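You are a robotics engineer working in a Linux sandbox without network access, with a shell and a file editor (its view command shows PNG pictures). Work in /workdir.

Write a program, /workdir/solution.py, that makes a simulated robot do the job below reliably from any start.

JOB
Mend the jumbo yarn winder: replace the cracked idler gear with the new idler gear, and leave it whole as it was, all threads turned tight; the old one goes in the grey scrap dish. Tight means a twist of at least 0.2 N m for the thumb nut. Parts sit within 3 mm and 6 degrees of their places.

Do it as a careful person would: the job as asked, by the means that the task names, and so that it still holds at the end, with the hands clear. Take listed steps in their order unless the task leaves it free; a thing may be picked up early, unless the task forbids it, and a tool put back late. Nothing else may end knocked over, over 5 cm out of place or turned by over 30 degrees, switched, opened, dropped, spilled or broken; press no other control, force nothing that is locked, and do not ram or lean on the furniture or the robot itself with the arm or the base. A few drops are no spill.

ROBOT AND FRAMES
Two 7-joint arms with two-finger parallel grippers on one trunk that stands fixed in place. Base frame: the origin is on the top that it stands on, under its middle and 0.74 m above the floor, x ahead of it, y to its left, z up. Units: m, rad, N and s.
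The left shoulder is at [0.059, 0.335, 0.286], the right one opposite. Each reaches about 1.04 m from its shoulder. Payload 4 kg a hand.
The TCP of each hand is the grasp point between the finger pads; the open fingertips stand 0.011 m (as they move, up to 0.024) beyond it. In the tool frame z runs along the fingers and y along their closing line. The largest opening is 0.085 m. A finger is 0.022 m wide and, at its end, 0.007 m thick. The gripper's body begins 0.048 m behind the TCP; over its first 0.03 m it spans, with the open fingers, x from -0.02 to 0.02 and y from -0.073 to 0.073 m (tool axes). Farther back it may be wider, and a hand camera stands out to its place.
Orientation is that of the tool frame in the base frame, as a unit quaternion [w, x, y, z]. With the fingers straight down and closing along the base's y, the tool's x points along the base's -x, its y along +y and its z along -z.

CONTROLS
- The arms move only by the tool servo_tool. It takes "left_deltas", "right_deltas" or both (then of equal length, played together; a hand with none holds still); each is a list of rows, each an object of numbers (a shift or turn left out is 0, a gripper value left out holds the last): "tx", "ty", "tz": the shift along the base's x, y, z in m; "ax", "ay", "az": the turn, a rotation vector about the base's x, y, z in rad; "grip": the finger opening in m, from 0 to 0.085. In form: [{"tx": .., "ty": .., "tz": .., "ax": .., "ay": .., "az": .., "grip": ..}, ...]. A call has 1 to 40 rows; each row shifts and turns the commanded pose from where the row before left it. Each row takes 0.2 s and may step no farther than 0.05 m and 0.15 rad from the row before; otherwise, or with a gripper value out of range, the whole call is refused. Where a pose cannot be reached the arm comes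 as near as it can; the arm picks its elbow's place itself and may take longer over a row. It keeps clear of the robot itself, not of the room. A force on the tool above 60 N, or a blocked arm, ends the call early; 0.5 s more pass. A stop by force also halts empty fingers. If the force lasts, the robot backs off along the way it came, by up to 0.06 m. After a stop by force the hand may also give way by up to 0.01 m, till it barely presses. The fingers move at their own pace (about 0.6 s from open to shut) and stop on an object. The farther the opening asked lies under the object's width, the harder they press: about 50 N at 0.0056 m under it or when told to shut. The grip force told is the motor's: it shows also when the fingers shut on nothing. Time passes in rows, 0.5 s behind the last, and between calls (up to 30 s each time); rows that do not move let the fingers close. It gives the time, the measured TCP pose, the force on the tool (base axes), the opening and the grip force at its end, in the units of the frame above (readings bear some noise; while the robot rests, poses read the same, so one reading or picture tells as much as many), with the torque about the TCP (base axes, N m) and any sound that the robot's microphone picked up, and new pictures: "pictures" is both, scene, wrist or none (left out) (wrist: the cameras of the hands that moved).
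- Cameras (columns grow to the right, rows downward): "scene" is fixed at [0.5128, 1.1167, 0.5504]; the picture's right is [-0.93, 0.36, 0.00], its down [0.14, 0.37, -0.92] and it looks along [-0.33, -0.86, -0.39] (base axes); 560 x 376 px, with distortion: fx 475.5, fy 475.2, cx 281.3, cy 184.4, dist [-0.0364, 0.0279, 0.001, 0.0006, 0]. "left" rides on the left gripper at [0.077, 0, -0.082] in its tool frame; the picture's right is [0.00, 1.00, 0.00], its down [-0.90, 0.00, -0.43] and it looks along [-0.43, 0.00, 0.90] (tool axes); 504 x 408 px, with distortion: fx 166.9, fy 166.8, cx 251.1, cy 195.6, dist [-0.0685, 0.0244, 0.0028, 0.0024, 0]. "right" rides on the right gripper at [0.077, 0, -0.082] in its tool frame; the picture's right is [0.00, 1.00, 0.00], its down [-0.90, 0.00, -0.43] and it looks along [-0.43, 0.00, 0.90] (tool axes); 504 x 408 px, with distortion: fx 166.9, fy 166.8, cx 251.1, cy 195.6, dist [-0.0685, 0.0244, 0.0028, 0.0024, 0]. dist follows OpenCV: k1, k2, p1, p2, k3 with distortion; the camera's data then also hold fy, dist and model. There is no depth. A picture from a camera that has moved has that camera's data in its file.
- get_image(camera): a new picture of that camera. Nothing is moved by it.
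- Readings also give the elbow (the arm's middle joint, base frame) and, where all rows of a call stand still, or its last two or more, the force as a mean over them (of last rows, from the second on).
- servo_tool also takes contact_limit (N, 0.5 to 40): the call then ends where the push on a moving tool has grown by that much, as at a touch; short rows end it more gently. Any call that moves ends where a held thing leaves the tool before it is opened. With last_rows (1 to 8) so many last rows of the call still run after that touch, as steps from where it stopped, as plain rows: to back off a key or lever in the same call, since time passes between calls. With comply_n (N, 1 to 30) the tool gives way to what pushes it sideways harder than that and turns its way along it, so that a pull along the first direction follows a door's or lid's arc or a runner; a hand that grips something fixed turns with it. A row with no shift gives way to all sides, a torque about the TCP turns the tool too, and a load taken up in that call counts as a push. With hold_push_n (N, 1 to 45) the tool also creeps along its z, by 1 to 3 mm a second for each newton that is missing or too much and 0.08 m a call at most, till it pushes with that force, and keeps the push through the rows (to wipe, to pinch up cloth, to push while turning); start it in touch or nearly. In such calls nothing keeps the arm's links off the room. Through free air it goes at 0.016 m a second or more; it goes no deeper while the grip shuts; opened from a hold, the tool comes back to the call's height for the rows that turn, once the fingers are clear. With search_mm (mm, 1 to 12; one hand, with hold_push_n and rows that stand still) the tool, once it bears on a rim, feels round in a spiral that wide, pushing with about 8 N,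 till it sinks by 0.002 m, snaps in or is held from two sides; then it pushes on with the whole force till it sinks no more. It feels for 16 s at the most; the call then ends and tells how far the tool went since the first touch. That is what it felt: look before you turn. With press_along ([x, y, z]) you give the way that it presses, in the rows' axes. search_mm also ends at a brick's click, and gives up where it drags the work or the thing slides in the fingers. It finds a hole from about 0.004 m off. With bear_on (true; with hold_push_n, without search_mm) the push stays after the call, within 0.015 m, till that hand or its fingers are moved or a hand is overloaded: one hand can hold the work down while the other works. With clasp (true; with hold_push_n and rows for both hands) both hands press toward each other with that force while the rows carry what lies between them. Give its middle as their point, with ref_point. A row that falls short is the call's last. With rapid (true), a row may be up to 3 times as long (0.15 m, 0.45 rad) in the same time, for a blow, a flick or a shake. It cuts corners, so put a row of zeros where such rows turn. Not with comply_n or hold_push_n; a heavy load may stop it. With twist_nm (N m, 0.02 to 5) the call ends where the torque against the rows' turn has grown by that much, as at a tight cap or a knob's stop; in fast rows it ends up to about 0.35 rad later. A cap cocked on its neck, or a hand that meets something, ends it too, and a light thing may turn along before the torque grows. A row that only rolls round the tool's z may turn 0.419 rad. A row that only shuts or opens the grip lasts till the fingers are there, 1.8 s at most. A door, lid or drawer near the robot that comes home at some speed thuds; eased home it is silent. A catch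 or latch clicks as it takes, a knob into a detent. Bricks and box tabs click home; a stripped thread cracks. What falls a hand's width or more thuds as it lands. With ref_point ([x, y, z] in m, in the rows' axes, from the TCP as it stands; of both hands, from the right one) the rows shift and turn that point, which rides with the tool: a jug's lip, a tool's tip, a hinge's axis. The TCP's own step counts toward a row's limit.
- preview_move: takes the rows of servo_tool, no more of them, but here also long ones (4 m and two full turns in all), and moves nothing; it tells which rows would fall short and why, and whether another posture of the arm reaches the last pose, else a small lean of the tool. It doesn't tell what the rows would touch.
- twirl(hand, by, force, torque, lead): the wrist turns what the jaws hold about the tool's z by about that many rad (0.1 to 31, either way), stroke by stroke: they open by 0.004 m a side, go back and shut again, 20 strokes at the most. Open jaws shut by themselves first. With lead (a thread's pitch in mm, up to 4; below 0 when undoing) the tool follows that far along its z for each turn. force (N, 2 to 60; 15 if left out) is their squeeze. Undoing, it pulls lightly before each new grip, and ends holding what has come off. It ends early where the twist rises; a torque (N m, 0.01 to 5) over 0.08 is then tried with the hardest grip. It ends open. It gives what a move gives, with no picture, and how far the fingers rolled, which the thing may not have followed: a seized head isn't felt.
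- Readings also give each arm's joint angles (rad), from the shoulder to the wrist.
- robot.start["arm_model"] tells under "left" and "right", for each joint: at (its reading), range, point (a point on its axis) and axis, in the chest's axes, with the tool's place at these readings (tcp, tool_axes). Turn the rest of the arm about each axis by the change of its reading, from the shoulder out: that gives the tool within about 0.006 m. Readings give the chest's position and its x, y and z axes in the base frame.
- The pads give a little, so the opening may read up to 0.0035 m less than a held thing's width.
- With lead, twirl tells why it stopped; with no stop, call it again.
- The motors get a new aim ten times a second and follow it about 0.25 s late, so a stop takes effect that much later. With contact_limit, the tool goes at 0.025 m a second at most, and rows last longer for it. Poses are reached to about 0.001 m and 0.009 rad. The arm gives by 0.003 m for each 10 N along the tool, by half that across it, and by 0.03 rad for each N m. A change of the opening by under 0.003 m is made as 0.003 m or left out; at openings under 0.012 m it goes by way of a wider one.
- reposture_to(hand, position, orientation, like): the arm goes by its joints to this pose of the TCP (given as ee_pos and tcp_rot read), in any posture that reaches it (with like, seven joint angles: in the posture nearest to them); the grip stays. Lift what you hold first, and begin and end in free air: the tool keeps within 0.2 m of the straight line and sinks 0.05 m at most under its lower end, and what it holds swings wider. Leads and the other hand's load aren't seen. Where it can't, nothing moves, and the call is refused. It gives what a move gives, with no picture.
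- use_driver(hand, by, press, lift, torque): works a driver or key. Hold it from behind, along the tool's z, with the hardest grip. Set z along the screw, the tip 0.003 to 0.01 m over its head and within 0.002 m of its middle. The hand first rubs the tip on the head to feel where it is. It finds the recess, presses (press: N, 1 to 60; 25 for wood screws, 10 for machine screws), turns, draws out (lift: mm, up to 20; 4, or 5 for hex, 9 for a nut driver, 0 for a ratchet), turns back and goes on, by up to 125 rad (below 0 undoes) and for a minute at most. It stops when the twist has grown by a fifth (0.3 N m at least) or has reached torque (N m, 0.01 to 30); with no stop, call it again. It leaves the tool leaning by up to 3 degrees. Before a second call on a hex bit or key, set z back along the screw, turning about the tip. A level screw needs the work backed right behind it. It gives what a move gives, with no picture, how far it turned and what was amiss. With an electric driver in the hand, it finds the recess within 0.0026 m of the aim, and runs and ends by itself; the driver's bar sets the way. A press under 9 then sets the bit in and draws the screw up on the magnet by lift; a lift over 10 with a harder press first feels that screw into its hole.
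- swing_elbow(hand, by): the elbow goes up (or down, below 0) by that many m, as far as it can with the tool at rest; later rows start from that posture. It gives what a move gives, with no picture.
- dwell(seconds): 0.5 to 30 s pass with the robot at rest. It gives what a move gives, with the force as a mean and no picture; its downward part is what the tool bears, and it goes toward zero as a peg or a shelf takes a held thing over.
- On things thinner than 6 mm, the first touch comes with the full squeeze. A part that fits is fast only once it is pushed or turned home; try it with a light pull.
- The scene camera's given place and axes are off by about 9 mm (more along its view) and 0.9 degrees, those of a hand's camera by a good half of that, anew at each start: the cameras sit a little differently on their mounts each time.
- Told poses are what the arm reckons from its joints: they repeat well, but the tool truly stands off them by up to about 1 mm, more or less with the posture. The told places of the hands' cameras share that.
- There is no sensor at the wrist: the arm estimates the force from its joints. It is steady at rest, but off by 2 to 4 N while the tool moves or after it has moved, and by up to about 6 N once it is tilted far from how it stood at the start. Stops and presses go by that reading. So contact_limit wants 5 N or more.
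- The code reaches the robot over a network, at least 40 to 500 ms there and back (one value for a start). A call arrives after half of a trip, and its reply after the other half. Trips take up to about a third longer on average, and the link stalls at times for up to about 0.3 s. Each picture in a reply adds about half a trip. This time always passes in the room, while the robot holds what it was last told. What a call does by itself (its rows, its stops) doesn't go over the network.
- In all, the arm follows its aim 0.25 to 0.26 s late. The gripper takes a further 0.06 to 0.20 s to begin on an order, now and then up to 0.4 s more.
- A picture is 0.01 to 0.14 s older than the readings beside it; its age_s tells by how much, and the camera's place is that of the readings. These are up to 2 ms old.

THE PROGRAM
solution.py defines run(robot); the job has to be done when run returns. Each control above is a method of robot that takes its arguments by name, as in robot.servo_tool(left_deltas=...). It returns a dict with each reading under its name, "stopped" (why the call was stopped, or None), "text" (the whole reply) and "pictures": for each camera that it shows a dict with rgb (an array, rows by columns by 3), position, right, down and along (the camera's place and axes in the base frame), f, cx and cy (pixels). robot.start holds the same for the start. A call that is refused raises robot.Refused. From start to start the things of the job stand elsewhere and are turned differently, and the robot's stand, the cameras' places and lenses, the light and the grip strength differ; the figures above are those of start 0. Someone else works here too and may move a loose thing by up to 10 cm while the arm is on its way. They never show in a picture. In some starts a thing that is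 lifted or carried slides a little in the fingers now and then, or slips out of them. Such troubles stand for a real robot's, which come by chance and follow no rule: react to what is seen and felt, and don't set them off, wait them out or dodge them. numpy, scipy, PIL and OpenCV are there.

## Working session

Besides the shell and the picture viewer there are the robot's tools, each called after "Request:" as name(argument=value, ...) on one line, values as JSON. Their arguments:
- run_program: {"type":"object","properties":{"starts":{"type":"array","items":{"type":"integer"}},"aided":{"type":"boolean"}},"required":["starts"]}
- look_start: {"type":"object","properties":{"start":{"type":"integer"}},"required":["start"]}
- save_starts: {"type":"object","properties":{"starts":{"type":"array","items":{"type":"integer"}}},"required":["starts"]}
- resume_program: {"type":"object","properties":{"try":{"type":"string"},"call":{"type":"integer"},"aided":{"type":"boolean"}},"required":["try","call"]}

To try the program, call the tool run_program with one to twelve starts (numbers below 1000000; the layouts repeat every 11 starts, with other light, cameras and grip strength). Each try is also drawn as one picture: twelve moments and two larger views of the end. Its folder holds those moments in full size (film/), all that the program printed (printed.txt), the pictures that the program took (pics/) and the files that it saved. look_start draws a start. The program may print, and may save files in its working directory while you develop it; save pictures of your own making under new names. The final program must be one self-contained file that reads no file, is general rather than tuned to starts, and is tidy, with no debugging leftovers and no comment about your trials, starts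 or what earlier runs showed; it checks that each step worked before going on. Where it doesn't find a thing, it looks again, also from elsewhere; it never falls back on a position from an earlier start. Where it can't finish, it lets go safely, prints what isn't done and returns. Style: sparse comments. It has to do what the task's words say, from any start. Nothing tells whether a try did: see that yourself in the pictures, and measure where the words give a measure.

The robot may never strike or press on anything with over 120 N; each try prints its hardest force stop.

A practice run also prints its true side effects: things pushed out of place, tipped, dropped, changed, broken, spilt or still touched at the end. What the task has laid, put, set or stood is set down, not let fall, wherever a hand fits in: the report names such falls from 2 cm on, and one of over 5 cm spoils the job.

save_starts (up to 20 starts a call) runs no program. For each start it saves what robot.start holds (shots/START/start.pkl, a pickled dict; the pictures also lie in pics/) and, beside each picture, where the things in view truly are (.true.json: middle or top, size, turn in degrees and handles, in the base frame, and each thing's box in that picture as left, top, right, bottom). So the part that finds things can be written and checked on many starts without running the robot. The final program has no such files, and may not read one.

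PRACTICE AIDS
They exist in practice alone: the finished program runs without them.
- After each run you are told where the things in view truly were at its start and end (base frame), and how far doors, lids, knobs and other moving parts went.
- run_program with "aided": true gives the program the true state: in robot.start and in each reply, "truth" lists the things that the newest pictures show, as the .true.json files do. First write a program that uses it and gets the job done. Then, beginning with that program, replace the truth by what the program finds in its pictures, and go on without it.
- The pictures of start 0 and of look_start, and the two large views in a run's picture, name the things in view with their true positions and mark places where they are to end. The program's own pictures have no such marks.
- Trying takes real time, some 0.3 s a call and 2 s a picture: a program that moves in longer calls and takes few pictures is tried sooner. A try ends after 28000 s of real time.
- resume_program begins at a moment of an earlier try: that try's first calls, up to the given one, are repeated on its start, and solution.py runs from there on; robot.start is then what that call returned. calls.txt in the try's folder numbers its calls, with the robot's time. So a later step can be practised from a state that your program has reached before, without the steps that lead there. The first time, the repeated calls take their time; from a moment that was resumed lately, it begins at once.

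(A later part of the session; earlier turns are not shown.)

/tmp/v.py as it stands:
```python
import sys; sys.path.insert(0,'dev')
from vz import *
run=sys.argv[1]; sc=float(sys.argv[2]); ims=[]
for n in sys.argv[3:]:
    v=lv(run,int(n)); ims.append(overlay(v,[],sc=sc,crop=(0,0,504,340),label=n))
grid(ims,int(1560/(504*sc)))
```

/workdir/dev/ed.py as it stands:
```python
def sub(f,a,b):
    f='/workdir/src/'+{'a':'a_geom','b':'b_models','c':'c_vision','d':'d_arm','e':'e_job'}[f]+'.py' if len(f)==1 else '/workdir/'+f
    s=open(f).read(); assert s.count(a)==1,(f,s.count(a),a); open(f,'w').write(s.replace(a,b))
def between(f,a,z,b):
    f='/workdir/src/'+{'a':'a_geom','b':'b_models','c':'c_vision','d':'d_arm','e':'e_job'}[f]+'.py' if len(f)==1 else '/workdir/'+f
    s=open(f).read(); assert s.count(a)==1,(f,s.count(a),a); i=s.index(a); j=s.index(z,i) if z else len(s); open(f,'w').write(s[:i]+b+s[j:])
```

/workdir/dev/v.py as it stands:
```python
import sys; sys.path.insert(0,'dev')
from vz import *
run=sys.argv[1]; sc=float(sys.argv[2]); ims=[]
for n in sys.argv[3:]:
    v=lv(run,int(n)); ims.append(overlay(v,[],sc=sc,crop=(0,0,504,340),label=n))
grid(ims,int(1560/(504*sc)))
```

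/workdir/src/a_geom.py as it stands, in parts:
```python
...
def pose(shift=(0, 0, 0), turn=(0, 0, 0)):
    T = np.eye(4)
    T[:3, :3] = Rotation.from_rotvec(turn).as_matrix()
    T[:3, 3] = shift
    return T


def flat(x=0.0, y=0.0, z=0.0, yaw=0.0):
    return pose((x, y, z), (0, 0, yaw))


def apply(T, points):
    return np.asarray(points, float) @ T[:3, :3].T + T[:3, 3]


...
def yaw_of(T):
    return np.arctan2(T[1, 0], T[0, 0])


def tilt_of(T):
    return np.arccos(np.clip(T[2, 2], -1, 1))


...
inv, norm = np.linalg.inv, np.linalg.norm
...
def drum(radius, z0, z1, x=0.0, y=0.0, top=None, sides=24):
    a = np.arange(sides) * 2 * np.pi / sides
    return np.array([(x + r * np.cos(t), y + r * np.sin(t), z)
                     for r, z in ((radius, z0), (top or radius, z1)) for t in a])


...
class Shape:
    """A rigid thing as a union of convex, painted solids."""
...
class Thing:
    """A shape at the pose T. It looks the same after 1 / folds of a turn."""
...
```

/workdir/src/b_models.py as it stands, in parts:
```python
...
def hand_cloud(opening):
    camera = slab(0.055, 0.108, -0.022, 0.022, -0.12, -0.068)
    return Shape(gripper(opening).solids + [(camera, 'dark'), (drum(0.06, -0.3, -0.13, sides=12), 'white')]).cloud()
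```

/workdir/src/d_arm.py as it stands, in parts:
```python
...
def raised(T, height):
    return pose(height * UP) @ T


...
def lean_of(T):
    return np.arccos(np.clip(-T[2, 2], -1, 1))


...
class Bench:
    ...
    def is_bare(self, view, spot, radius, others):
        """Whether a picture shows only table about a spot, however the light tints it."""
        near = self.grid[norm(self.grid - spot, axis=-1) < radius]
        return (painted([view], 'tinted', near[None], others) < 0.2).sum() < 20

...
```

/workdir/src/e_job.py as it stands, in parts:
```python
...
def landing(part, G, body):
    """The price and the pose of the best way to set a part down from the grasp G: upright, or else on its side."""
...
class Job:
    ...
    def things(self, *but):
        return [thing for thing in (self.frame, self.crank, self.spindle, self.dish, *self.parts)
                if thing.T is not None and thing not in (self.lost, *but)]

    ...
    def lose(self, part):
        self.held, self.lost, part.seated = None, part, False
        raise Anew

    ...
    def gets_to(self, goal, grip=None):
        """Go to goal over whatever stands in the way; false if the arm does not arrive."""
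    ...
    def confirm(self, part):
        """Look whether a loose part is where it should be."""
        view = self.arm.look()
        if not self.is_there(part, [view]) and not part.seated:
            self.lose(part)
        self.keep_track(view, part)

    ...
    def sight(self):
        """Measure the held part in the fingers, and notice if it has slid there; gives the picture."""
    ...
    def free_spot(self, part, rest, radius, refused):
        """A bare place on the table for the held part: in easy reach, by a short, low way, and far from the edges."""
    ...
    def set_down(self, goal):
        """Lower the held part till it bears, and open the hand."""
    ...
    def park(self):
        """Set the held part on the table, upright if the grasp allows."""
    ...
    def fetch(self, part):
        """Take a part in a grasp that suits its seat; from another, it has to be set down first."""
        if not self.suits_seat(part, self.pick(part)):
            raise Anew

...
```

```bash
cd /workdir && cat src/e_job.py | head -420
```

```text
# ---------------------------------------------------------------- the job

HIGH, HOVER, SURE, WARY = 0.31, 0.065, 0.82, {'contact_limit': 15}
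STROKE, THREAD_PITCH, TIGHT = 5.0, 0.001, 0.2
ADVANCE = THREAD_PITCH * STROKE / (2 * np.pi)
PADS = flat(z=0.015)
ASIDE = [(0, 0, 0), (0, 0, 0), (1, 0, 0), (-1, 0, 0), (0, 1, 0), (0, -1, 0)]
SPIRAL = [0.45 * np.sqrt(k) * heading(2.4 * k) for k in (0, 0, *range(2, 14))]
LANDING_TILTS = np.radians(np.outer((0, 3, 6, 9, 12, 15, 90, 95, 100, 105, 170, 180), (1, -1))).ravel()


def waist_grasps(part, waist, width):
    """Tool poses in a part's frame that close across a waist from above, with how well the pads cover it."""
    up, line = part.T[2, :3], np.linspace(-0.004, 0.004, 5)
    level = np.arctan2(*(up @ waist[:3, :3])[1::-1])
    for spin in level + np.arange(24) * np.pi / 12 if part.is_round and waist[2, 2] > 0.5 else (0, np.pi):
        frame = waist @ flat(yaw=spin)
        x, y, z = up @ frame[:3, :3]
        for pitch in np.arctan2(x, z) + np.radians(np.arange(-55, 56, 5)) if abs(y) < 0.6 else ():
            G = frame @ pose(turn=(0, pitch, 0)) @ UPSIDE_DOWN
            for side, depth in product(np.linspace(-0.008, 0.008, 5), (0.0, 0.002, 0.004, 0.007, 0.012)):
                inside = np.minimum(0.011 - np.abs(line * np.sin(pitch) + side), depth + line * np.cos(pitch)).clip(0)
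                yield G @ pose((side, 0, depth - fingertip(width))), np.mean(inside / (inside + 0.003))


def landing(part, G, body):
    """The price and the pose of the best way to set a part down from the grasp G: upright, or else on its side."""
    spins = Rotation.from_rotvec(np.outer(LANDING_TILTS, G[:3, 1] if abs(G[2, 1]) < 0.5 else G[:3, 0]))
    ups = spins.as_matrix()[:, 2]
    lows, leans = (part.cloud @ ups.T).min(0), np.arccos(np.clip(-ups @ G[:3, 2], -1, 1))
    prices = (np.abs(LANDING_TILTS) + 0.5 * leans ** 2 + 20 * np.maximum(leans - 1.05, 0)
              + 200 * np.maximum(lows + 0.001 - (apply(G, body) @ ups.T).min(0), 0))
    k = prices.argmin()
    return prices[k], pose((*-spins[k].apply(part.middle)[:2], -lows[k]), spins[k].as_rotvec())


class Job:
    def __init__(self, robot):
        self.robot = robot
        self.arms = [Arm(robot, hand) for hand in ('left', 'right')]
        self.first_views = [View(robot.start['pictures']['scene'], np.zeros(6))] + [a.first_view for a in self.arms]
        self.arm, self.bench = None, Bench([np.zeros(3), *(arm.shoulder for arm in self.arms)])
        self.frame, self.dish = Thing('frame', FRAME), Thing('scrap dish', DISH, folds=4)
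        self.crank, self.spindle = Thing('crank', CRANK, folds=30), Thing('spindle', SPINDLE, folds=10)
        self.head, self.nuts, self.bridge = winding_head(), [thumb_nut(seat) for seat in NUT_SEATS], gear_bridge()
        self.old, self.new = idler_gear('cracked gear', 'yellow'), idler_gear('new gear', 'green')
        self.parts = [self.head, *self.nuts, self.bridge, self.old, self.new]
        for part in self.parts:
            part.seated = part is not self.new
        self.held, self.hold, self.width, self.slid = None, None, None, False
        self.lost, self.scrapped, self.tight = None, False, set()
        self.surveyed = self.measured = self.inspected = False

    def things(self, *but):
        return [thing for thing in (self.frame, self.crank, self.spindle, self.dish, *self.parts)
                if thing.T is not None and thing not in (self.lost, *but)]

    # ---- moving

    def move(self, *targets, **options):
        arrived = self.arm.move(*targets, **options)
        if self.held:
            self.held.T = self.arm.T @ self.hold
            if self.arm.opening < self.width - 0.008 or 'left the' in (self.arm.stopped or ''):
                self.arm.grip(self.width + 0.006)
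                self.lose(self.held)
        return arrived

    def lose(self, part):
        self.held, self.lost, part.seated = None, part, False
        raise Anew

    def lifts(self, poses, grip):
        """How far each tool pose has to rise to clear what stands there, and the arm's own fold."""
        body = hand_cloud(max(self.arm.opening, grip or 0))
        if self.held:
            body = np.vstack([body, apply(self.hold, self.held.cloud)])
        terrain = self.bench.terrain(self.things(self.held), 0.015)
        clearances = np.array([self.bench.clearance(terrain, apply(T, body)) for T in poses])
        folds = self.arm.fold(np.array([apply(T, WRIST) for T in poses]))
        return np.maximum((0.012 if self.held else 0.025) - clearances, folds)

    def ways(self):
        load = apply(self.hold, self.held.cloud)
        return Ways(self.arm, self.bench, self.things(self.held), load, hand_cloud(self.width))

    def path(self, goal, grip):
        route = self.arm.route(goal, self.ways().track(goal) if self.held else None)
        levels, lifts = np.array([T[2, 3] for T in route]), self.lifts(route, grip)
        needed = levels + (lifts if self.held else np.maximum(lifts, 0))
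        needed[[0, -1]] = np.maximum(needed, levels)[[0, -1]]
        steps = np.abs(np.subtract.outer(*[np.arange(len(route))] * 2))
        heights = (needed - 0.03 * np.maximum(steps - 1, 0)).max(1)
        poses = [raised(T, lift) for T, lift in zip(route, heights - levels)]
        return [self.arm.leaned(T, T[:3, 3]) for T in (poses[0], *poses, poses[-1])] + [goal]

    def rise(self, height):
        poses = [raised(self.arm.aim, lift) for lift in np.linspace(0, max(0, height - self.arm.aim[2, 3]), 8)]
        self.move(*[self.arm.leaned(T, T[:3, 3]) for T in poses], step=0.045)

    def gets_to(self, goal, grip=None):
        """Go to goal over whatever stands in the way; false if the arm does not arrive."""
        for again in (False, True):
            self.check_hold()
            if again and self.held:
                self.sight()
            if self.arm.wound_up() and (again or not self.held):
                self.rise(0.36)
                self.arm.unwind()
            poses, body = self.path(goal, grip), apply(goal, hand_cloud(self.arm.opening))
            wary = again or self.bench.clearance(self.bench.clutter, body, table=False) < 0
            count = 14 if all(self.arm.strain(T) < 0.2 or lean_of(T) < 0.1 for T in poses) else 4
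            for k in range(0, len(poses), count):
                arrived = self.move(*poses[k:k + count], step=0.04, grip=grip, **WARY if wary else {})
                stopped = self.arm.stopped
                self.arm.keep_elbow_up()
                if stopped:
                    break
                self.check_hold()
            if arrived:
                return True
        return False

    def travel(self, goal, grip=None):
        if not self.gets_to(goal, grip):
            raise Failed('the arm does not get where it should')

    def ease(self, goal, step=0.004, limit=8):
        """A guarded move; gives by how much it ended short of goal."""
        self.move(goal, step=step, contact_limit=limit)
        return apart(self.arm.T, goal)

    def let_go(self):
        self.held = None
        self.arm.grip(self.width + 0.012)
        self.move(raised(self.arm.aim, 0.02), raised(self.arm.aim, HOVER), step=0.01)

    # ---- finding things

    def look_down(self, point, height, twist=None, aside=0.04):
        """A picture with the camera that high and that far aside of point."""
        arm, grip = self.arm, None if self.held else OPEN
        yaw = arm.bearing(point) + (np.clip(arm.twist_now(), -2.4, 2.4) if twist is None else twist)
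        T = upright(*(np.r_[point[:2], height] + (aside - 0.077) * heading(yaw)), yaw)
        for column, room in (((0, 0), 0.17), (arm.shoulder[:2], 0.14)):
            T[:2, 3] += unit(T[:2, 3] - column) * max(0, room - norm(T[:2, 3] - column))
        T = raised(T, max(0, self.lifts([T], grip)[0]))
        self.gets_to(arm.leaned(T, T[:3, 3]), grip)
        return arm.look()

    def look_round(self, T, height, spread, aside=0.04):
        """Four pictures from all sides, and from places along the x of T."""
        first = np.sign(self.arm.twist_now()) or 1
        return [self.look_down(apply(T, (x * spread, 0, 0)), height, first * twist, aside)
                for x, twist in ((0, 2.35), (-1, 0.8), (1, -0.8), (0, -2.35))]

    def winder_guesses(self):
        """Where the winder seems to stand: in the first pictures, then in pictures from elsewhere."""
        views = self.first_views
        for bearing in (None, 0.0, 0.8, 1.5, 0.4):
            if bearing is not None:
                for arm in self.arms:
                    outward = bearing * np.sign(arm.shoulder[1])
                    arm.move(*arm.route(upright(*(arm.shoulder + 0.35 * heading(outward))[:2], 0.42, outward)))
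                views = [arm.look() for arm in self.arms]
            yield from [T for _, T in winders(views) if any(arm.works_at(T[:3, 3]) for arm in self.arms)][:1]

    def find_winder(self):
        """Find the winder and choose the arm for it; gives pictures from all round it."""
        def tried(worth, T):
            sketch, self.arm.mount[:] = Thing('winder', SKETCH, T), 0
            share = fit([sketch], views, ANY_PLACE, reaches=(10, 8, 6, 4, 3), calibrate=True)
            return worth + 2 * share, sketch.T, self.arm.mount.copy()

        self.bench.clutter[:] = Bench.TALLEST
        for guess in self.winder_guesses():
            self.arm, idle = sorted(self.arms, key=lambda arm: norm(guess[:3, 3] - arm.shoulder))
            outward = np.sign(idle.shoulder[1]) * np.pi / 3
            aside = (idle.shoulder + 0.3 * heading(outward))[:2]
            idle.move(*idle.route(upright(*aside, 0.45, outward + np.clip(idle.twist_now(), -2, 2))), step=0.045)
            views = self.look_round(guess, HIGH, 0.08)
            finds = [tried(*found) for found in winders(views)[:3]]
            _, self.frame.T, self.arm.mount[:] = best_of([(1.3, None, 0), *finds])
            if self.frame.T is not None:
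                return views
        raise Failed('the winder was not found')

    def calibrate(self, views):
        """Fit the winder's place and the hand camera's mount together."""
        rigid = [self.frame, self.crank] + [part for part in (self.bridge, *self.nuts) if part.seated]
        riders = [self.spindle] + [part for part in self.parts if part.seated and part not in rigid]
        before = self.frame.T
        if fit(rigid, views, ANY_PLACE, self.things(*rigid), calibrate=True) < 0.4:
            raise Failed('the winder does not look as it should')
        for thing in riders:
            thing.T = self.frame.T @ inv(before) @ thing.T

    def phase(self, wheel, views):
        """Measure how a wheel is turned on its pin."""
        yaws = np.linspace(-np.pi, np.pi, max(8, 64 // wheel.folds), endpoint=False) / wheel.folds
        others = self.things(wheel)
        best = search(wheel.shape, views, [wheel.T @ flat(yaw=yaw) for yaw in yaws], others, span=0.001, gap=1.5)[1]
        if best is not None:
            trial = wheel.at(best)
            fit([trial], views, ON_SEAT, others, (2, 1.5, 1.5))
            wheel.T = wheel.T @ flat(yaw=yaw_of(inv(wheel.T) @ trial.T))

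    def survey(self):
        views = self.find_winder()
        self.crank.T, self.spindle.T = self.frame.T @ CRANK_SEAT, self.frame.T @ SPINDLE_SEAT
        for part in (self.head, *self.nuts, self.bridge, self.old):
            part.T = self.frame.T @ part.seat
        self.phase(self.crank, views)
        self.calibrate(views)
        centre = self.frame.T[:3, 3]
        for thing in (self.new, self.dish):
            self.spot(thing, views, centre, 0.6)
        self.bench.survey(views + self.first_views[1:], self.things())
        for thing in (self.new, self.dish):
            if thing.T is None:
                hints = [T[:3, 3] for seen in (views, *([view] for view in self.first_views))
                         for score, T in self.sightings(thing, seen, centre, 0.6)[:2] if score > 0.4]
                self.bench.survey([self.hunt(thing, centre, hints)], self.things())
        self.note_head(views)
        self.surveyed = True

    def sightings(self, thing, views, centre, span):
        """The poses in which a thing may stand on the table about centre, each after its worth; the best first."""
        others, ring, found = self.things(thing), drum(thing.radius + 0.012, 0, 0)[None], [(0.0, None)]
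        spots = patches(views, thing.paint, min(thing.radius, 0.05), [thing.height / 2], centre, span, others)[:6]
        reach = max(0.012, thing.radius / 3)
        for spot in (centre, *spots):
            score, T = search(thing.shape, views, turns(spot, thing.folds, thing.fine_turn), others, reach, 2.5)
            if score and self.arm.works_at(T[:3, 3]) and FRAME.distance(apply(inv(self.frame.T) @ T, [0.01 * UP])) > 0:
                slides = [T @ pose(1.6 * reach * np.array(way)) for way in ASIDE[1:]]
                score, T = search(thing.shape, views, slides, others, reach, 2.5)
                trial = thing.at(T)
                score += fit([trial], views, ON_TABLE, others)
                bare = painted(views, 'bare', apply(trial.T, ring), [trial, *others])
                found.append((score - max(0, 0.9 - np.nansum(bare) / (np.isfinite(bare).sum() + 1)), trial.T))
        return best_first(found)

    def spot(self, thing, views, centre, span):
        """Find a thing that stands on the table within span of centre, in these pictures."""
        score, T = self.sightings(thing, views, centre, span)[0]
        if score > SURE:
            thing.T = T
        return score > SURE

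    def lookouts(self, about, height, hints=()):
        """Places and heights to look from, ever farther from where a thing is expected; high over unknown ground."""
        ring = [about + far * heading(way) for far in (0.15, 0.3) for way in np.arange(4) * np.pi / 2]
        return [(point, height if self.bench.is_clear(point) else HIGH)
                for point in (*hints, about, *ring) if self.arm.works_at(point)]

    def hunt(self, thing, about, hints=()):
        """Look for a thing from above, from more places while it isn't found; gives the picture that shows it."""
        def look(point, height, twist):
            view = self.look_down(point, height, twist)
            return *self.sightings(thing, [view], point, 0.3)[0], view

        best = (0.0, None, None)
        for k, (point, height) in enumerate(self.lookouts(about, 0.2, hints)):
            twist = (0.0, 1.5, -1.5)[k % 3]
            score, T, _ = look(point, height, twist)
            if score > 0.5 and self.arm.works_at(T[:3, 3]):
                best = best_of([best, look(T[:3, 3], 0.2, wrap(twist + 1.5, 4.5))])
            if best[0] > SURE + 0.1 - 0.025 * k:
                thing.T = best[1]
                return best[2]
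        raise Failed(f'the {thing.name} was not found')

    def locate(self, part):
        """Find a lost part, wherever and however it lies."""
        def look_round(point, height, spread, aside):
            views = self.look_round(flat(*point[:2]), height, spread, aside)
            for view in views:
                view.single_out(part.paint, others)
            return views

        others, best = self.things(), (0.0, None, None)
        for round_, (point, height) in enumerate(self.lookouts(part.centre(), 0.25)):
            views = look_round(point, height, 0.04, 0.08)
            self.bench.survey(views, others)
            spots = patches(views, 'new', min(part.radius, 0.05), np.arange(0.01, 0.11, 0.015), point, 0.3)
            spots = [spot for spot in spots if self.bench.is_top(spot) and self.arm.works_at(spot)][:6]
            finds = [any_pose(part, views, spot, others) for spot in (*spots, np.r_[point[:2], 0.05])]
            for score, T in best_first(finds)[:2]:
                spot = apply(T, part.middle)
                if score > 0.4 and best[0] < 0.75:
                    close = look_round(spot, spot[2] + part.size + 0.07, 0.0, 0.11)
                    best = best_of([best, (*any_pose(part, close, spot, others), close)])
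            if best[0] > (0.62 if round_ else 0.7):
                _, part.T, close = best
                if part.stands():
                    part.T = flat(*part.T[:2, 3], 0, yaw_of(part.T))
                    self.is_there(part, close)
                return self.bench.survey(close, others + [part])
        raise Failed(f'the {part.name} was not found')

    def look_over(self, point):
        """See a spot from over the tall clutter beside it, to learn how near that really comes."""
        bench = self.bench
        offsets = (bench.grid - point)[(bench.clutter > 0.1) & (bench.room(bench.columns) > 0.1), :2]
        if len(near := offsets[norm(offsets, axis=1) < 0.14]):
            twist = wrap(np.arctan2(*near.mean(0)[::-1]) - self.arm.bearing(point))
            bench.survey([self.look_down(point, HIGH, np.clip(twist, -2.4, 2.4), 0.22)], self.things())

    def seen_at(self, thing, views):
        """The pose in which pictures show a thing, if that is about where it should be."""
        trial = thing.at(thing.T)
        slack, reaches = (ON_SEAT, (3, 2, 1.5)) if thing.seated else (ON_TABLE, (6, 4, 3, 2, 1.5))
        share = fit([trial], views, slack, self.things(thing), reaches, pose(thing.T[:3, 3]))
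        return trial.T if share > 0.38 and apart(trial.T, thing.T) < (0.006 if share < 0.75 else 0.015) else None

    def is_there(self, thing, views):
        if (T := self.seen_at(thing, views)) is not None:
            thing.T = T
        return T is not None

    def keep_track(self, view, but):
        """Note where the larger loose things are now, if a picture shows that they have been moved."""
        for thing in self.things(but, self.old, *self.nuts):
            if thing is self.dish or thing in self.parts and thing.stands():
                shown = view.sees(apply(thing.T, thing.shape.corners), self.things(thing)).mean() > 0.7
                if shown and self.seen_at(thing, [view]) is None:
                    self.spot(thing, [view], thing.T[:3, 3], 0.12)

    def confirm(self, part):
        """Look whether a loose part is where it should be."""
        view = self.arm.look()
        if not self.is_there(part, [view]) and not part.seated:
            self.lose(part)
        self.keep_track(view, part)

    def confirm_dish(self):
        """Look whether the dish is where it should be; if it isn't, find it."""
        before = self.dish.T
        if not self.spot(self.dish, [self.arm.look()], before[:3, 3], 0.15):
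            self.hunt(self.dish, before[:3, 3])
            return False
        return apart(self.dish.T, before) < 0.01

    def fit_held(self, view, hold, loose=False):
        """The held part's hold as fitted from a first guess, and the share of its rim that matches."""
        part = self.held
        trial, spin = part.at(view.tool @ hold), 0.1 if part.folds == 13 else 0.003
        slack = (0.004, 0.0007, 0.004, 0.005, 0.1, spin) if loose else (0.003, 0.0007, 0.0004, 0.003, 0.01, spin)
        share = fit([trial], [view], slack, self.things(part), (3, 2, 1.5, 1.5), view.tool @ PADS)
        return inv(view.tool) @ trial.T, share

    def sight(self):
        """Measure the held part in the fingers, and notice if it has slid there; gives the picture."""
        part, view, before = self.held, self.arm.look(), self.hold
        rim = view.outline(part.shape, view.tool @ before)[0]

        def drift(hold):
            now, then = (view.project(apply(view.tool @ T, rim)) for T in (hold, before))
            return norm(now - then, axis=1).mean()

        self.hold, share = self.fit_held(view, before)
        drop, swing = (0.046, 48) if part is self.head else (0.013, 24)
        guesses = [view.tool @ PADS @ pose(turn=(0, np.radians(pitch), 0)) @ flat(z=z) @ inv(PADS) @ before
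                   for z in np.arange(-0.003, drop, 0.003) for pitch in range(-swing, swing + 1, 6)]
        guess = search(part.shape, [view], guesses, self.things(part), span=0.005, gap=1.5)[1]
        if guess is not None:
            hold, loose_share = self.fit_held(view, inv(view.tool) @ guess, loose=True)
            if loose_share > share + 0.15 and drift(hold) > 3:
                self.hold = hold
        self.slid |= drift(self.hold) > 1.4 or abs(self.arm.opening - self.width) > 0.00025
        part.T = view.tool @ self.hold
        return view

    def check_hold(self):
        """If the opening has changed, the held part may hang anyhow: measure it before going on."""
        if self.held and abs(self.arm.opening - self.width) > 0.00065:
            self.sight()
            self.width = self.arm.opening
            raise Anew

    # ---- picking and placing

    def grasps(self, part):
        """The tool's poses in the part's frame, each side's from upright to ever more leaning."""
        for yaw in (np.pi, 0):
            yield [upright(*part.grasp, yaw) @ pose((0, 0, 0.024), (0, lean, 0)) @ flat(z=-0.024 - 0.011 * abs(lean))
                   for lean in sorted(np.radians(np.arange(-40, 41)), key=abs)]

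    def suits_seat(self, part, G):
        if norm(G[:3, 3] - part.grasp) > 0.004 or lean_of(G) > (0.01 if part in self.nuts else 0.1):
            return False
        tool = self.frame.T @ part.seat @ G
        return part in self.nuts or (self.arm.reaches(tool) and abs(self.arm.twist(tool)) < 2.65)

    def plan_grasp(self, part, missed):
        """The best way to take a part: the tool's pose in the part's frame, and the width between the fingers."""
        if not part.seated and (len(missed) > 1 or not part.stands()):
            return self.plan_rescue(part, missed)
        arm, body, options = self.arm, hand_cloud(part.width + 0.014), []
        terrains = [self.bench.terrain(self.things(part), margin) for margin in (0.005, 0.02)]
        for k in range(1 if part.seated else part.folds):
            T = part.T @ flat(yaw=2 * np.pi * k / part.folds)
            for side, leanings in enumerate(self.grasps(part)):
                usable = [G for G in leanings if arm.reaches(T @ G)]
                fitting = next((G for G in usable if self.suits_seat(part, G)), None)
                for G in usable[:1] if fitting is None else [fitting]:
                    twist = arm.twist(T @ G)
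                    clearance, room = (self.bench.clearance(terrain, apply(T @ G, body), False) for terrain in terrains)
                    cost = (2 * (fitting is None) + 3 * lean_of(G) + 0.5 * side + 20 * max(0, abs(twist) - 2.65)
                            + 0.1 * abs(twist - 2.2 * (part in self.nuts)) - 5 * min(room, 0))
                    if part.seated or clearance > 0.002:
                        options.append((cost, T, G))
        if not options:
            return self.plan_rescue(part, missed)
        _, part.T, G = min(options, key=lambda option: option[0])
        return G, part.width

    def plan_rescue(self, part, missed):
```

```bash
cd /workdir && cat src/e_job.py | tail -n +421
```

```text
        """The grasp from which a part that lies anyhow can be set down most nearly upright, unlike those missed."""
        terrain, options = self.bench.terrain(self.things(), 0.0025, zoom=4), []
        for waist, width in part.waists:
            body = hand_cloud(width + 0.014) + (fingertip(width) - fingertip(width + 0.014)) * UP
            for G, cover in waist_grasps(part, waist, width):
                tool = part.T @ G
                if cover > 0.15 and (clearance := self.bench.clearance(terrain, apply(tool, body))) > 0.0008:
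                    cost = (landing(part, G, body)[0] + 0.5 * lean_of(tool) ** 2 + self.arm.strain(tool)
                            + 2 * abs(tool[2, 1]) - 1.5 * cover - 50 * min(clearance, 0.004)
                            + sum(max(0, 1 - norm(rotvec(inv(T) @ tool)) - 20 * apart(T, tool)) for T in missed))
                    options.append((cost, G, width))
        cost, G, width = min(options, key=lambda option: option[0], default=(np.inf, None, None))
        if np.isinf(cost):
            raise Hemmed(part)
        return G, width

    def take_hold(self, part, hold):
        self.held, self.hold, self.width, self.slid = part, hold, self.arm.opening, False
        self.hold = self.fit_held(self.arm.look(), hold)[0]

    def comes_free(self, part):
        """Lift the held part off what it rests on; if it doesn't come, lower the hand again."""
        low, seat = self.arm.aim, self.frame.T @ part.seat
        on_winder = part.seated or apply(part.T, part.cloud)[:, 2].min() > 0.01
        if any(self.ease(raised(low, part.rise + 0.005 if on_winder else 0.01), 0.003, 20) < 0.003 for _ in range(2)):
            part.seated = False
            return True
        self.ease(low)
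        self.held = None
        if part in self.nuts and apart(part.T, seat) < 0.008:  # it has caught the thread
            self.let_go()
            self.reach_round(part, 0.005, -STROKE / 2)
            self.run_down(part)
            raise Anew
        return False

    def pick(self, part):
        """Take a part and lift it free; gives the grasp."""
        missed = []
        while len(missed) < 6:
            G, width = self.plan_grasp(part, missed)
            opening = width + (0.026 if part is self.head and lean_of(G) < 0.2 else 0.014)
            missed.append(part.T @ G)
            if not self.gets_to(raised(part.T @ G, HOVER), opening):
                continue
            self.confirm(part)
            if self.move(raised(part.T @ G, 0.04)) and self.ease(part.T @ G) < 0.002:
                self.arm.grip(0)
                if abs(self.arm.opening - width) < 0.003:
                    self.take_hold(part, inv(G))
                    if self.comes_free(part):
                        return G
                self.arm.grip(opening)
            self.move(raised(self.arm.aim, HOVER), step=0.01)
        raise Hemmed(part)

    def free_spot(self, part, rest, radius, refused):
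        """A bare place on the table for the held part: in easy reach, by a short, low way, and far from the edges."""
        arm, bench, others = self.arm, self.bench, self.things(part) + refused
        tops = np.maximum(bench.heights(others), bench.clutter)
        loose = bench.heights([thing for thing in (self.dish, *self.parts) if thing in others and not thing.seated])
        margins = ((~bench.top, 0.05), (tops > 0, 0.025), (tops > 0.1, 0.06),
                   (loose > 0, 0.09 if part is self.head else 0.045))
        lack = sum(np.maximum(0, radius + margin - bench.room(blocked)) for blocked, margin in margins)
        out, home = (norm((bench.grid - end)[..., :2], axis=-1) for end in (arm.shoulder, self.frame.T[:3, 3]))
        spare = np.minimum(bench.room(~bench.top), 0.25) + np.minimum(bench.room(bench.clutter > 0.1), 0.18)
        cost = 20 * (lack + np.maximum(0, np.abs(out - 0.44) - 0.19)) + home - spare
        cost[~bench.top | (tops > 0) | (bench.grid[..., 0] < 0.05)] = np.inf
        terrain, body, ways, options = bench.terrain(others, 0.01), hand_cloud(self.width + 0.02), self.ways(), []
        for _ in range(50):
            k = np.unravel_index(cost.argmin(), cost.shape)
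            spot, price = bench.grid[k], cost[k]
            cost[norm(bench.grid - spot, axis=-1) < 0.03] = np.inf
            for twist in np.linspace(-2.4, 2.4, 13):
                T = flat(*spot, arm.bearing(spot) + twist - tool_yaw(rest @ inv(self.hold))) @ rest
                tools = [T @ inv(self.hold)]
                if tilt_of(rest) > 1:  # it is to be taken again from the far side
                    tools.append(turned(tools[0], np.pi * UP, spot))
                squeeze = max(0.02 - bench.clearance(terrain, apply(tool, body), table=False) for tool in tools)
                strain = sum(map(arm.strain, tools))
                options.append((price + 20 * max(0, squeeze) + strain + 0.15 * ways.price(tools[0]), T))
        cost, T = min(options, key=lambda option: option[0])
        if np.isinf(cost):
            raise Failed('there is no room on the table')
        return T

    def set_down(self, goal):
        """Lower the held part till it bears, and open the hand."""
        self.move(raised(goal, 0.02), step=0.015)
        self.ease(raised(goal, -0.008), 0.002, 6)
        if self.arm.T[2, 3] - goal[2, 3] > 0.003:
            self.ease(raised(goal, -0.008), 0.002, 8)
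        part, perched = self.held, self.arm.T[2, 3] - goal[2, 3] > 0.006
        self.let_go()
        if perched:
            self.lose(part)

    def park(self):
        """Set the held part on the table, upright if the grasp allows."""
        part = self.held
        rest = landing(part, inv(self.hold), hand_cloud(self.width))[1]
        radius = min(norm(apply(rest, part.cloud)[:, :2], axis=1).max(), 0.065)
        refused = []
        while len(refused) < 4:
            T = self.free_spot(part, rest, radius, refused if len(refused) < 3 else [])
            spot = apply(T, part.middle) * (1, 1, 0)
            if (self.gets_to(raised(T @ inv(self.hold), 0.02))
                    and self.bench.is_bare(self.sight(), spot, radius + 0.01, self.things())):
                break
            refused.append(Thing('obstacle', Shape([(drum(radius + 0.01, 0, 0.03), 'plain')]), pose(spot)))
        self.set_down(T @ inv(self.hold))
        if tilt_of(rest) > 0.06:
            self.lose(part)
        part.T = flat(*part.T[:2, 3], 0, yaw_of(part.T))
        self.confirm(part)

    def fetch(self, part):
        """Take a part in a grasp that suits its seat; from another, it has to be set down first."""
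        if not self.suits_seat(part, self.pick(part)):
            raise Anew

    def put_aside(self, part):
        if part.seated and part in self.nuts:
            self.unscrew(part)
        else:
            self.pick(part)
        self.park()

    def sits(self, part, views, share, within=0.003):
        """Whether pictures show a part on its seat, by that share of its rim."""
        trial = part.at(part.T)
        return (fit([trial], views, (0.003, 0.003, 0.003, 0.05, 0.05, 0.1), self.things(part)) > share
                and apart(trial.T, self.frame.T @ part.seat) < within and tilt_of(trial.T) < 0.1)

    def is_on_seat(self, part):
        """Look whether a part that was lost over its seat has come down onto it."""
        seat = self.frame.T @ part.seat
        if norm((part.T - seat)[:2, 3]) > 0.005:
            return False
        views = self.look_round(seat, seat[2, 3] + part.height + 0.11, 0.0, 0.09)
        guesses = [raised(seat, lift) @ turn for lift in (0, 0.012)
                   for turn in turns((0, 0), part.folds, part.fine_turn / 2 if part.is_round else 2 * np.pi)]
        part.T = ranked(part.shape, views, guesses, cube(0.0005, 3), self.things(), 1.5)[0][1]
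        return apart(part.T, seat) < 0.003 and self.sits(part, views, 0.5)

    def recover(self):
        """Find the lost part, and note if it is where it belongs."""
        part, seat = self.lost, self.frame.T @ self.lost.seat
        self.rise(0.25)
        if not self.is_on_seat(part):
            self.locate(part)
        self.lost, off = None, inv(seat) @ part.T
        if norm(off[:3, 3]) < 0.003 and tilt_of(off) < 0.07 and (part.is_round or abs(yaw_of(off)) < 0.05):
            part.T, part.seated = seat @ flat(yaw=yaw_of(off) * part.is_round), True
        else:
            self.look_over(part.centre())

    def make_way(self, part):
        """Move what keeps the hand from a part: the nearest loose part, or else the topmost one on the winder.

        If no part is in the way, the hand may come closer to the clutter."""
        gaps = {other: norm((other.centre() - part.centre())[:2]) - other.radius for other in self.parts
                if other is not part and not (other is self.old and self.is_scrapped())}
        near = sorted((other for other in gaps if gaps[other] < 0.075), key=gaps.get)
        movable = [other for other in near if not other.seated] or [other for other in gaps if other.seated]
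        if near and not part.seated:
            self.put_aside(movable[0])
        elif not self.bench.trim():
            raise Hemmed(part)

    # ---- taking apart

    def note_head(self, views):
        """See which way the head leans: the spindle under it is turned the same way."""
        for twist in (0.8, 2.3, 1.5):
            views = views + [self.look_down(self.spindle.T[:3, 3], 0.23, side * twist, 0.11) for side in (-1, 1)]
            self.calibrate(views)
            self.phase(self.head, views)
            if self.sits(self.head, views, 0.45):
                break
        self.spindle.T = raised(self.head.T, -HEAD_SEAT[2, 3])

    def measure(self):
        views = self.look_round(self.frame.T, 0.14, 0.06)
        self.calibrate(views)
        for wheel in (self.crank, self.spindle, self.old):
            self.phase(wheel, views)
        self.measured = True

    def over_stud(self, nut, height, twist):
        stud = apply(self.frame.T @ nut.seat, (0, 0, height))
        return self.arm.leaned(upright(*(stud + nut.grasp), self.arm.bearing(stud) + twist), stud + 0.011 * UP)

    def reach_round(self, nut, height, twist):
        goal = self.over_stud(nut, height, twist)
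        self.travel(raised(goal, 0.03), nut.width + 0.012)
        if self.ease(goal) > 0.003:
            raise Failed('the hand does not get round a thumb nut')

    def grip_nut(self, nut, opening=0.0):
        self.arm.grip(opening)
        if self.arm.squeeze < 3 or abs(self.arm.opening - nut.width) > 0.003:
            self.arm.grip(nut.width + 0.012)
            self.lose(nut)

    def nut_lifts(self):
        """Whether the held nut follows a light pull."""
        low = self.arm.T[2, 3]
        self.ease(raised(self.arm.aim, 0.008), 0.001, 7.5)
        return self.arm.T[2, 3] - low > 0.002

    def unscrew(self, nut):
        arm, height = self.arm, 0.0
        self.tight.discard(nut)
        self.reach_round(nut, 0, -STROKE / 2)
        for stroke in range(16):
            self.grip_nut(nut)
            arm.roll(STROKE, ADVANCE)
            height = min(height + ADVANCE, 0.006)
            if stroke >= 6:
                self.held, self.hold, self.width = nut, inv(arm.T) @ raised(self.frame.T @ nut.seat, height), nut.width
                if self.nut_lifts():
                    nut.seated = False
                    return self.take_hold(nut, self.hold)
                self.held = None
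            arm.grip(nut.width + 0.009)
            arm.roll(-STROKE)
            self.move(self.over_stud(nut, height, -STROKE / 2))
        raise Failed('a thumb nut does not come off')

    def is_scrapped(self):
        if not self.scrapped:
            return False
        gear = apply(inv(self.dish.T) @ self.old.T, self.old.cloud)
        return np.abs(gear[:, :2]).max() < 0.055 and gear[:, 2].min() < 0.008

    def scrap(self):
        """Lay the cracked gear in the dish."""
        arm, gear = self.arm, self.old

        def over_dish():
            centre = self.dish.T[:3, 3] + DISH_FLOOR * UP
            T = flat(*centre, arm.bearing(centre) + twist - tool_yaw(inv(self.hold)))
            tool = arm.leaned(T @ inv(self.hold), centre)
            return raised(tool, centre[2] - apply(tool @ self.hold, gear.shape.corners)[:, 2].min())

        self.scrapped = False
        self.pick(gear)
        twist = np.clip(arm.twist_now(), -1, 1)
        for _ in range(4):
            self.travel(raised(over_dish(), 0.04))
            self.sight()
            if self.confirm_dish():
                break
        self.set_down(over_dish())
        self.scrapped, gear.T = True, flat(*gear.T[:2, 3], DISH_FLOOR, yaw_of(gear.T))
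        self.confirm_dish()
        self.confirm(gear)

    # ---- putting together

    def aim_at_seat(self, seat):
        """The tool pose that brings the held part to a seat (winder's frame), from one picture of both."""
        view = self.sight()
        if self.slid:
            raise Anew
        marks = [thing.at(thing.T) for thing in (self.frame, self.crank)]
        slack = (0.001, 0.001, 0.0005, 0.002, 0.002, 0.003)
        fit(marks, [view], slack, self.things(self.frame, self.crank), (3, 2, 1.5))
        return marks[0].T @ seat @ inv(self.hold)

    def insert(self, part, seat, tries):
        """Lower the held part onto its seat, trying again a little aside (mm) or turned (degrees) while it snags."""
        self.travel(raised(self.frame.T @ seat @ inv(self.hold), part.rise + 0.012))
        for x, y, yaw in tries:
            goal = self.aim_at_seat(seat @ flat(x / 1000, y / 1000, 0, np.radians(yaw)))
            self.move(raised(goal, part.rise + 0.005), raised(goal, part.rise + 0.002), step=0.002)
            self.ease(raised(goal, -0.002), 0.0015, 7)
            if self.arm.T[2, 3] - goal[2, 3] < 0.002:
                part.T, part.seated = self.frame.T @ seat, True
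                self.let_go()
                if not self.is_there(part, [self.arm.look()]):
                    self.lose(part)
                return
            self.move(raised(goal, part.rise + 0.008), step=0.004)
        raise Anew

    def fit_gear(self):
        """Put on the new gear, turned so that its teeth pass between those of both neighbours."""
        views, votes = [self.look_down(self.frame.T[:3, 3], 0.12)], 0
        for wheel, seat in ((self.crank, CRANK_SEAT), (self.spindle, SPINDLE_SEAT)):
            self.phase(wheel, views)
            votes += np.exp(-1j * wheel.folds * yaw_of(inv(self.frame.T @ seat) @ wheel.T))
        self.fetch(self.new)
        self.insert(self.new, GEAR_SEAT @ flat(yaw=np.angle(votes) / 13), ASIDE + [(0, 0, 7), (0, 0, -7)])

    def fit_bridge(self):
        self.fetch(self.bridge)
        self.insert(self.bridge, BRIDGE_SEAT, SPIRAL)

    def fit_head(self):
        self.phase(self.spindle, [self.look_down(self.spindle.T[:3, 3], 0.12, twist) for twist in (-0.8, 0.8)])
        self.fetch(self.head)
        seat = flat(*HEAD_SEAT[:3, 3], yaw_of(inv(self.frame.T) @ self.spindle.T))
        self.insert(self.head, seat, [(0, 0, yaw) for yaw in (0, 4, -4, 8, -8, 18, -18, 36, -36)])

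    def start_thread(self, nut):
        """Set the held nut on its stud and turn it till it resists a pull."""
        arm = self.arm
        nut_yaw = arm.bearing(apply(self.frame.T, nut.seat[:3, 3])) + STROKE / 2 - tool_yaw(inv(self.hold))
        seat = nut.seat @ flat(yaw=nut_yaw - yaw_of(self.frame.T))
        stud = apply(self.frame.T @ seat, (0, 0, 0.007))
        self.travel(raised(arm.leaned(self.frame.T @ raised(seat, 0.006) @ inv(self.hold), stud), 0.012))
        for x, y, _ in ASIDE:
            goal = arm.leaned(self.aim_at_seat(seat @ flat(x / 1000, y / 1000, 0.006)), stud)
            self.move(raised(goal, 0.005), step=0.002)
            self.ease(raised(goal, -0.004), 0.001, 6)
            arm.roll(-STROKE, -ADVANCE)
            if not self.nut_lifts():
                return
            arm.roll(STROKE)
        raise Anew

    def run_down(self, nut):
        """Turn a started nut down its thread with a light grip."""
        arm = self.arm
        self.held, nut.T, nut.seated = None, self.frame.T @ nut.seat, True
        for stroke in range(1, 8):
            arm.grip(nut.width + 0.009)
            arm.roll(STROKE)
            self.move(self.over_stud(nut, max(0.006 - stroke * ADVANCE, 0.001), STROKE / 2))
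            self.grip_nut(nut, nut.width - 0.002)
            arm.roll(-STROKE, -ADVANCE)
        arm.grip(nut.width + 0.012)
        self.move(raised(arm.aim, 0.03), step=0.01)

    def screw_on(self, nut):
        self.fetch(nut)
        self.start_thread(nut)
        self.run_down(nut)

    def tighten(self, nut):
        """Turn a nut on with the hardest grip till it is felt to bear the twist."""
        arm = self.arm
        for _ in range(10):
            self.reach_round(nut, 0.0005, STROKE / 4)
            self.grip_nut(nut)
            arm.roll(-STROKE / 2)
            loaded = arm.rolling_torque()
            arm.grip(nut.width + 0.012)
            twist = loaded - arm.rolling_torque()
            self.move(raised(arm.aim, 0.03), step=0.01)
            if twist > TIGHT:
                return self.tight.add(nut)
        raise Failed('a thumb nut does not get tight')

    def inspect(self):
        views = self.look_round(self.frame.T, 0.22, 0.0)
        for part in (self.new, self.bridge, *self.nuts, self.head):
            if not self.sits(part, views, 0.3, 0.005):
                raise Failed(f'the {part.name} does not sit as it should')
        self.look_down(self.dish.T[:3, 3], 0.15, 0.0)
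        self.confirm_dish()
        self.confirm(self.old)
        self.inspected = self.is_scrapped()

    # ---- the steps

    def steps_left(self):
        """What remains to be done, in its order: each step's words, its action and what that acts on."""
        head, bridge, opened, mended = self.head, self.bridge, not self.old.seated, self.new.seated
        fallen = [part for part in self.parts if not part.seated and part in self.things(self.held)
                  and not part.stands() and not (part is self.old and self.is_scrapped())]
        steps = [(not self.held, 'set down what the hand holds', self.park),
                 (not self.lost, 'find the part that got away', self.recover),
                 *[(False, f'stand up the {part.name}', self.put_aside, part) for part in fallen],
                 (self.surveyed, 'find the winder, the new gear and the dish', self.survey),
                 (opened or not head.seated, 'take off the winding head', self.put_aside, head),
                 (self.measured, 'measure the winder', self.measure),
                 *[(opened or not nut.seated, 'take off a thumb nut', self.put_aside, nut) for nut in self.nuts],
                 (opened or not bridge.seated, 'take off the gear bridge', self.put_aside, bridge),
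                 (self.is_scrapped(), 'put the cracked gear in the dish', self.scrap),
                 (mended, 'put on the new gear', self.fit_gear),
                 (mended and bridge.seated, 'put back the gear bridge', self.fit_bridge),
                 *[(mended and nut.seated, 'put back a thumb nut', self.screw_on, nut) for nut in self.nuts],
                 *[(nut in self.tight, 'tighten a thumb nut', self.tighten, nut) for nut in self.nuts[::-1]],
                 (mended and head.seated, 'put back the winding head', self.fit_head),
                 (self.inspected, 'check the result', self.inspect)]
        return [step for done, *step in steps if not done]

    def attempt(self, action, *args):
        with suppress(Anew):
            try:
                action(*args)
            except Hemmed as trouble:
                self.make_way(trouble.part)

    def work(self):
        for _ in range(90):
            if not (steps := self.steps_left()):
                return
            self.attempt(*steps[0][1:])
        raise Failed('a part keeps slipping or does not go onto its seat')

    def withdraw(self):
        with suppress(Failed, Anew, self.robot.Refused):
            if self.held:
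                self.park()
        with suppress(Failed, self.robot.Refused):
            if self.arm and not self.held:
                self.arm.grip(max(self.arm.opening, 0.04))
                self.rise(HIGH)


def run(robot):
    job = Job(robot)
    try:
        job.work()
    except (Failed, robot.Refused) as reason:
        print(f'Stopped because {reason}. Not done:', '; '.join(step[0] for step in job.steps_left()))
    job.withdraw()
```

```bash
cd /workdir && ls runs/067_start312 | grep -v pkl | head; cat runs/067_start312/printed.txt | tail -5; sed -n 505,522p runs/067_start312/calls.txt | cut -c1-150; dev/py dev/v.py 067_start312 1 1 2 3 4
```

```text
calls.txt
film
film.png
log.txt
pics
printed.txt
solution.py
Stopped because the winding head was not found. Not done: find the part that got away; put back the winding head; check the result
t 1441.8 looks 44
505 1054.2 s servo_tool
506 1054.4 s get_image
507 1056.1 s servo_tool
508 1060.4 s servo_tool
509 1063.9 s servo_tool
510 1067.7 s servo_tool
511 1070.8 s swing_elbow
512 1072.3 s servo_tool
513 1073.3 s swing_elbow
514 1073.5 s get_image
515 1075.7 s servo_tool
516 1078.4 s servo_tool
517 1080.0 s servo_tool
518 1081.0 s servo_tool
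519 1083.3 s servo_tool
520 1083.5 s get_image
521 1086.0 s servo_tool
522 1090.1 s servo_tool
```

View /tmp/m.png

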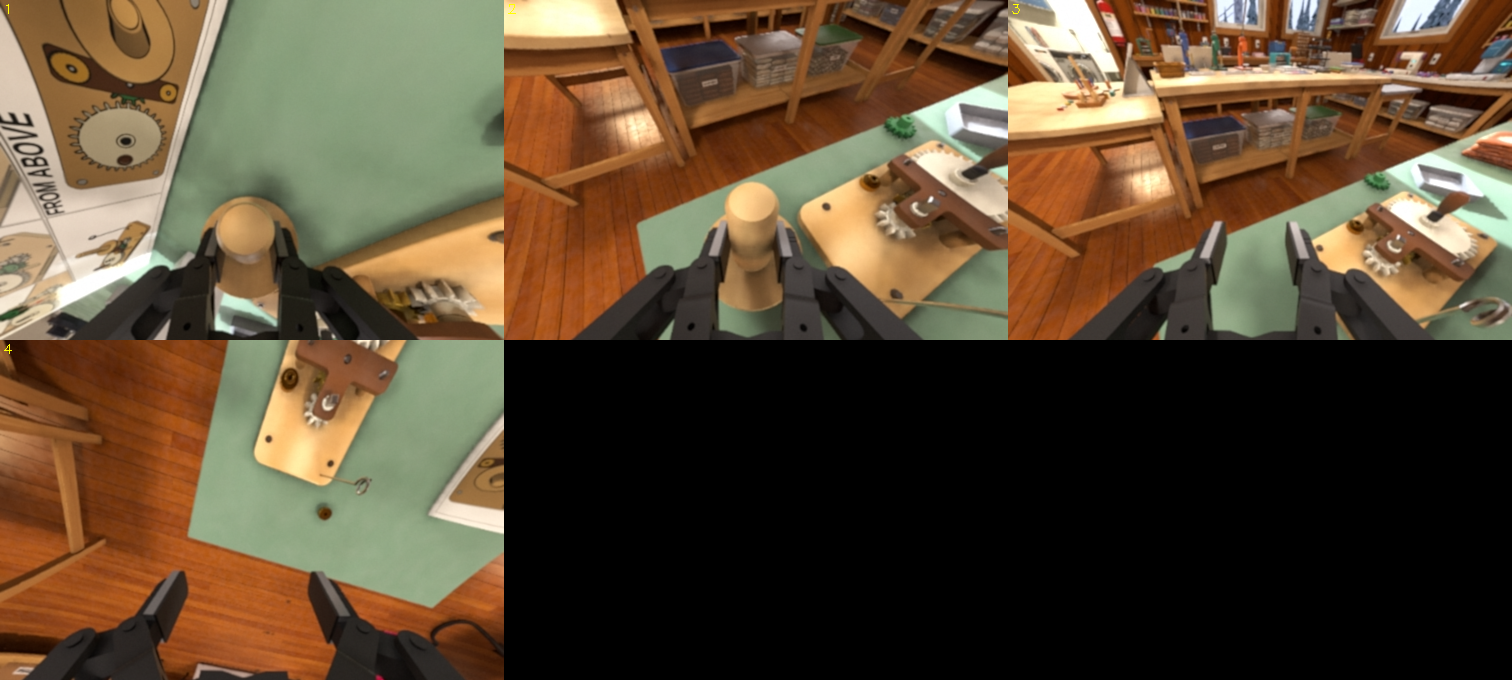

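```bash
cd /workdir && cat > dev/_e.py <<'EOF'
from ed import *
between('e', "    def park(self):", "    def fetch(self, part):", '''    def park(self):
        """Set the held part on the table, upright if the grasp allows."""
        part, hold, refused = self.held, self.hold, []
        rest = landing(part, inv(hold), hand_cloud(self.width))[1]
        radius = min(norm(apply(rest, part.cloud)[:, :2], axis=1).max(), 0.065)
        while len(refused) < 4:
            T = self.free_spot(part, rest, radius, refused if len(refused) < 3 else [])
            spot = apply(T, part.middle) * (1, 1, 0)
            if (self.gets_to(raised(T @ inv(self.hold), 0.02))
                    and self.bench.is_bare(self.sight(), spot, radius + 0.01, self.things())):
                break
            refused.append(Thing('obstacle', Shape([(drum(radius + 0.01, 0, 0.03), 'plain')]), pose(spot)))
        if lean_of(T @ inv(self.hold)) > max(0.5, lean_of(T @ inv(hold)) + 0.05):  # it has swung in the fingers
            raise Anew
        self.set_down(T @ inv(self.hold))
        if tilt_of(rest) > 0.06:
            self.lose(part)
        part.T = flat(*part.T[:2, 3], 0, yaw_of(part.T))
        self.confirm(part)

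''')
sub('e', "        margins = ((~bench.top, 0.05), (tops > 0, 0.025), (tops > 0.1, 0.06),\n",
"        askew = min(1, lean_of(rest @ inv(self.hold)) + tilt_of(rest))\n        margins = ((~bench.top, 0.05 + 0.1 * askew), (tops > 0, 0.025), (tops > 0.1, 0.06),\n")
EOF
cat dev/ed.py; dev/py dev/_e.py; grep -n "def park" -A24 src/e_job.py
```

```text
def sub(f,a,b):
    f='/workdir/src/'+{'a':'a_geom','b':'b_models','c':'c_vision','d':'d_arm','e':'e_job'}[f]+'.py' if len(f)==1 else '/workdir/'+f
    s=open(f).read(); assert s.count(a)==1,(f,s.count(a),a); open(f,'w').write(s.replace(a,b))
def between(f,a,z,b):
    f='/workdir/src/'+{'a':'a_geom','b':'b_models','c':'c_vision','d':'d_arm','e':'e_job'}[f]+'.py' if len(f)==1 else '/workdir/'+f
    s=open(f).read(); assert s.count(a)==1,(f,s.count(a),a); i=s.index(a); j=s.index(z,i) if z else len(s); open(f,'w').write(s[:i]+b+s[j:])
519:    def park(self):
520-        """Set the held part on the table, upright if the grasp allows."""
521-        part, hold, refused = self.held, self.hold, []
522-        rest = landing(part, inv(hold), hand_cloud(self.width))[1]
523-        radius = min(norm(apply(rest, part.cloud)[:, :2], axis=1).max(), 0.065)
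524-        while len(refused) < 4:
525-            T = self.free_spot(part, rest, radius, refused if len(refused) < 3 else [])
526-            spot = apply(T, part.middle) * (1, 1, 0)
527-            if (self.gets_to(raised(T @ inv(self.hold), 0.02))
528-                    and self.bench.is_bare(self.sight(), spot, radius + 0.01, self.things())):
529-                break
530-            refused.append(Thing('obstacle', Shape([(drum(radius + 0.01, 0, 0.03), 'plain')]), pose(spot)))
531-        if lean_of(T @ inv(self.hold)) > max(0.5, lean_of(T @ inv(hold)) + 0.05):  # it has swung in the fingers
532-            raise Anew
533-        self.set_down(T @ inv(self.hold))
534-        if tilt_of(rest) > 0.06:
535-            self.lose(part)
536-        part.T = flat(*part.T[:2, 3], 0, yaw_of(part.T))
537-        self.confirm(part)
538-
539-    def fetch(self, part):
540-        """Take a part in a grasp that suits its seat; from another, it has to be set down first."""
541-        if not self.suits_seat(part, self.pick(part)):
542-            raise Anew
543-
```

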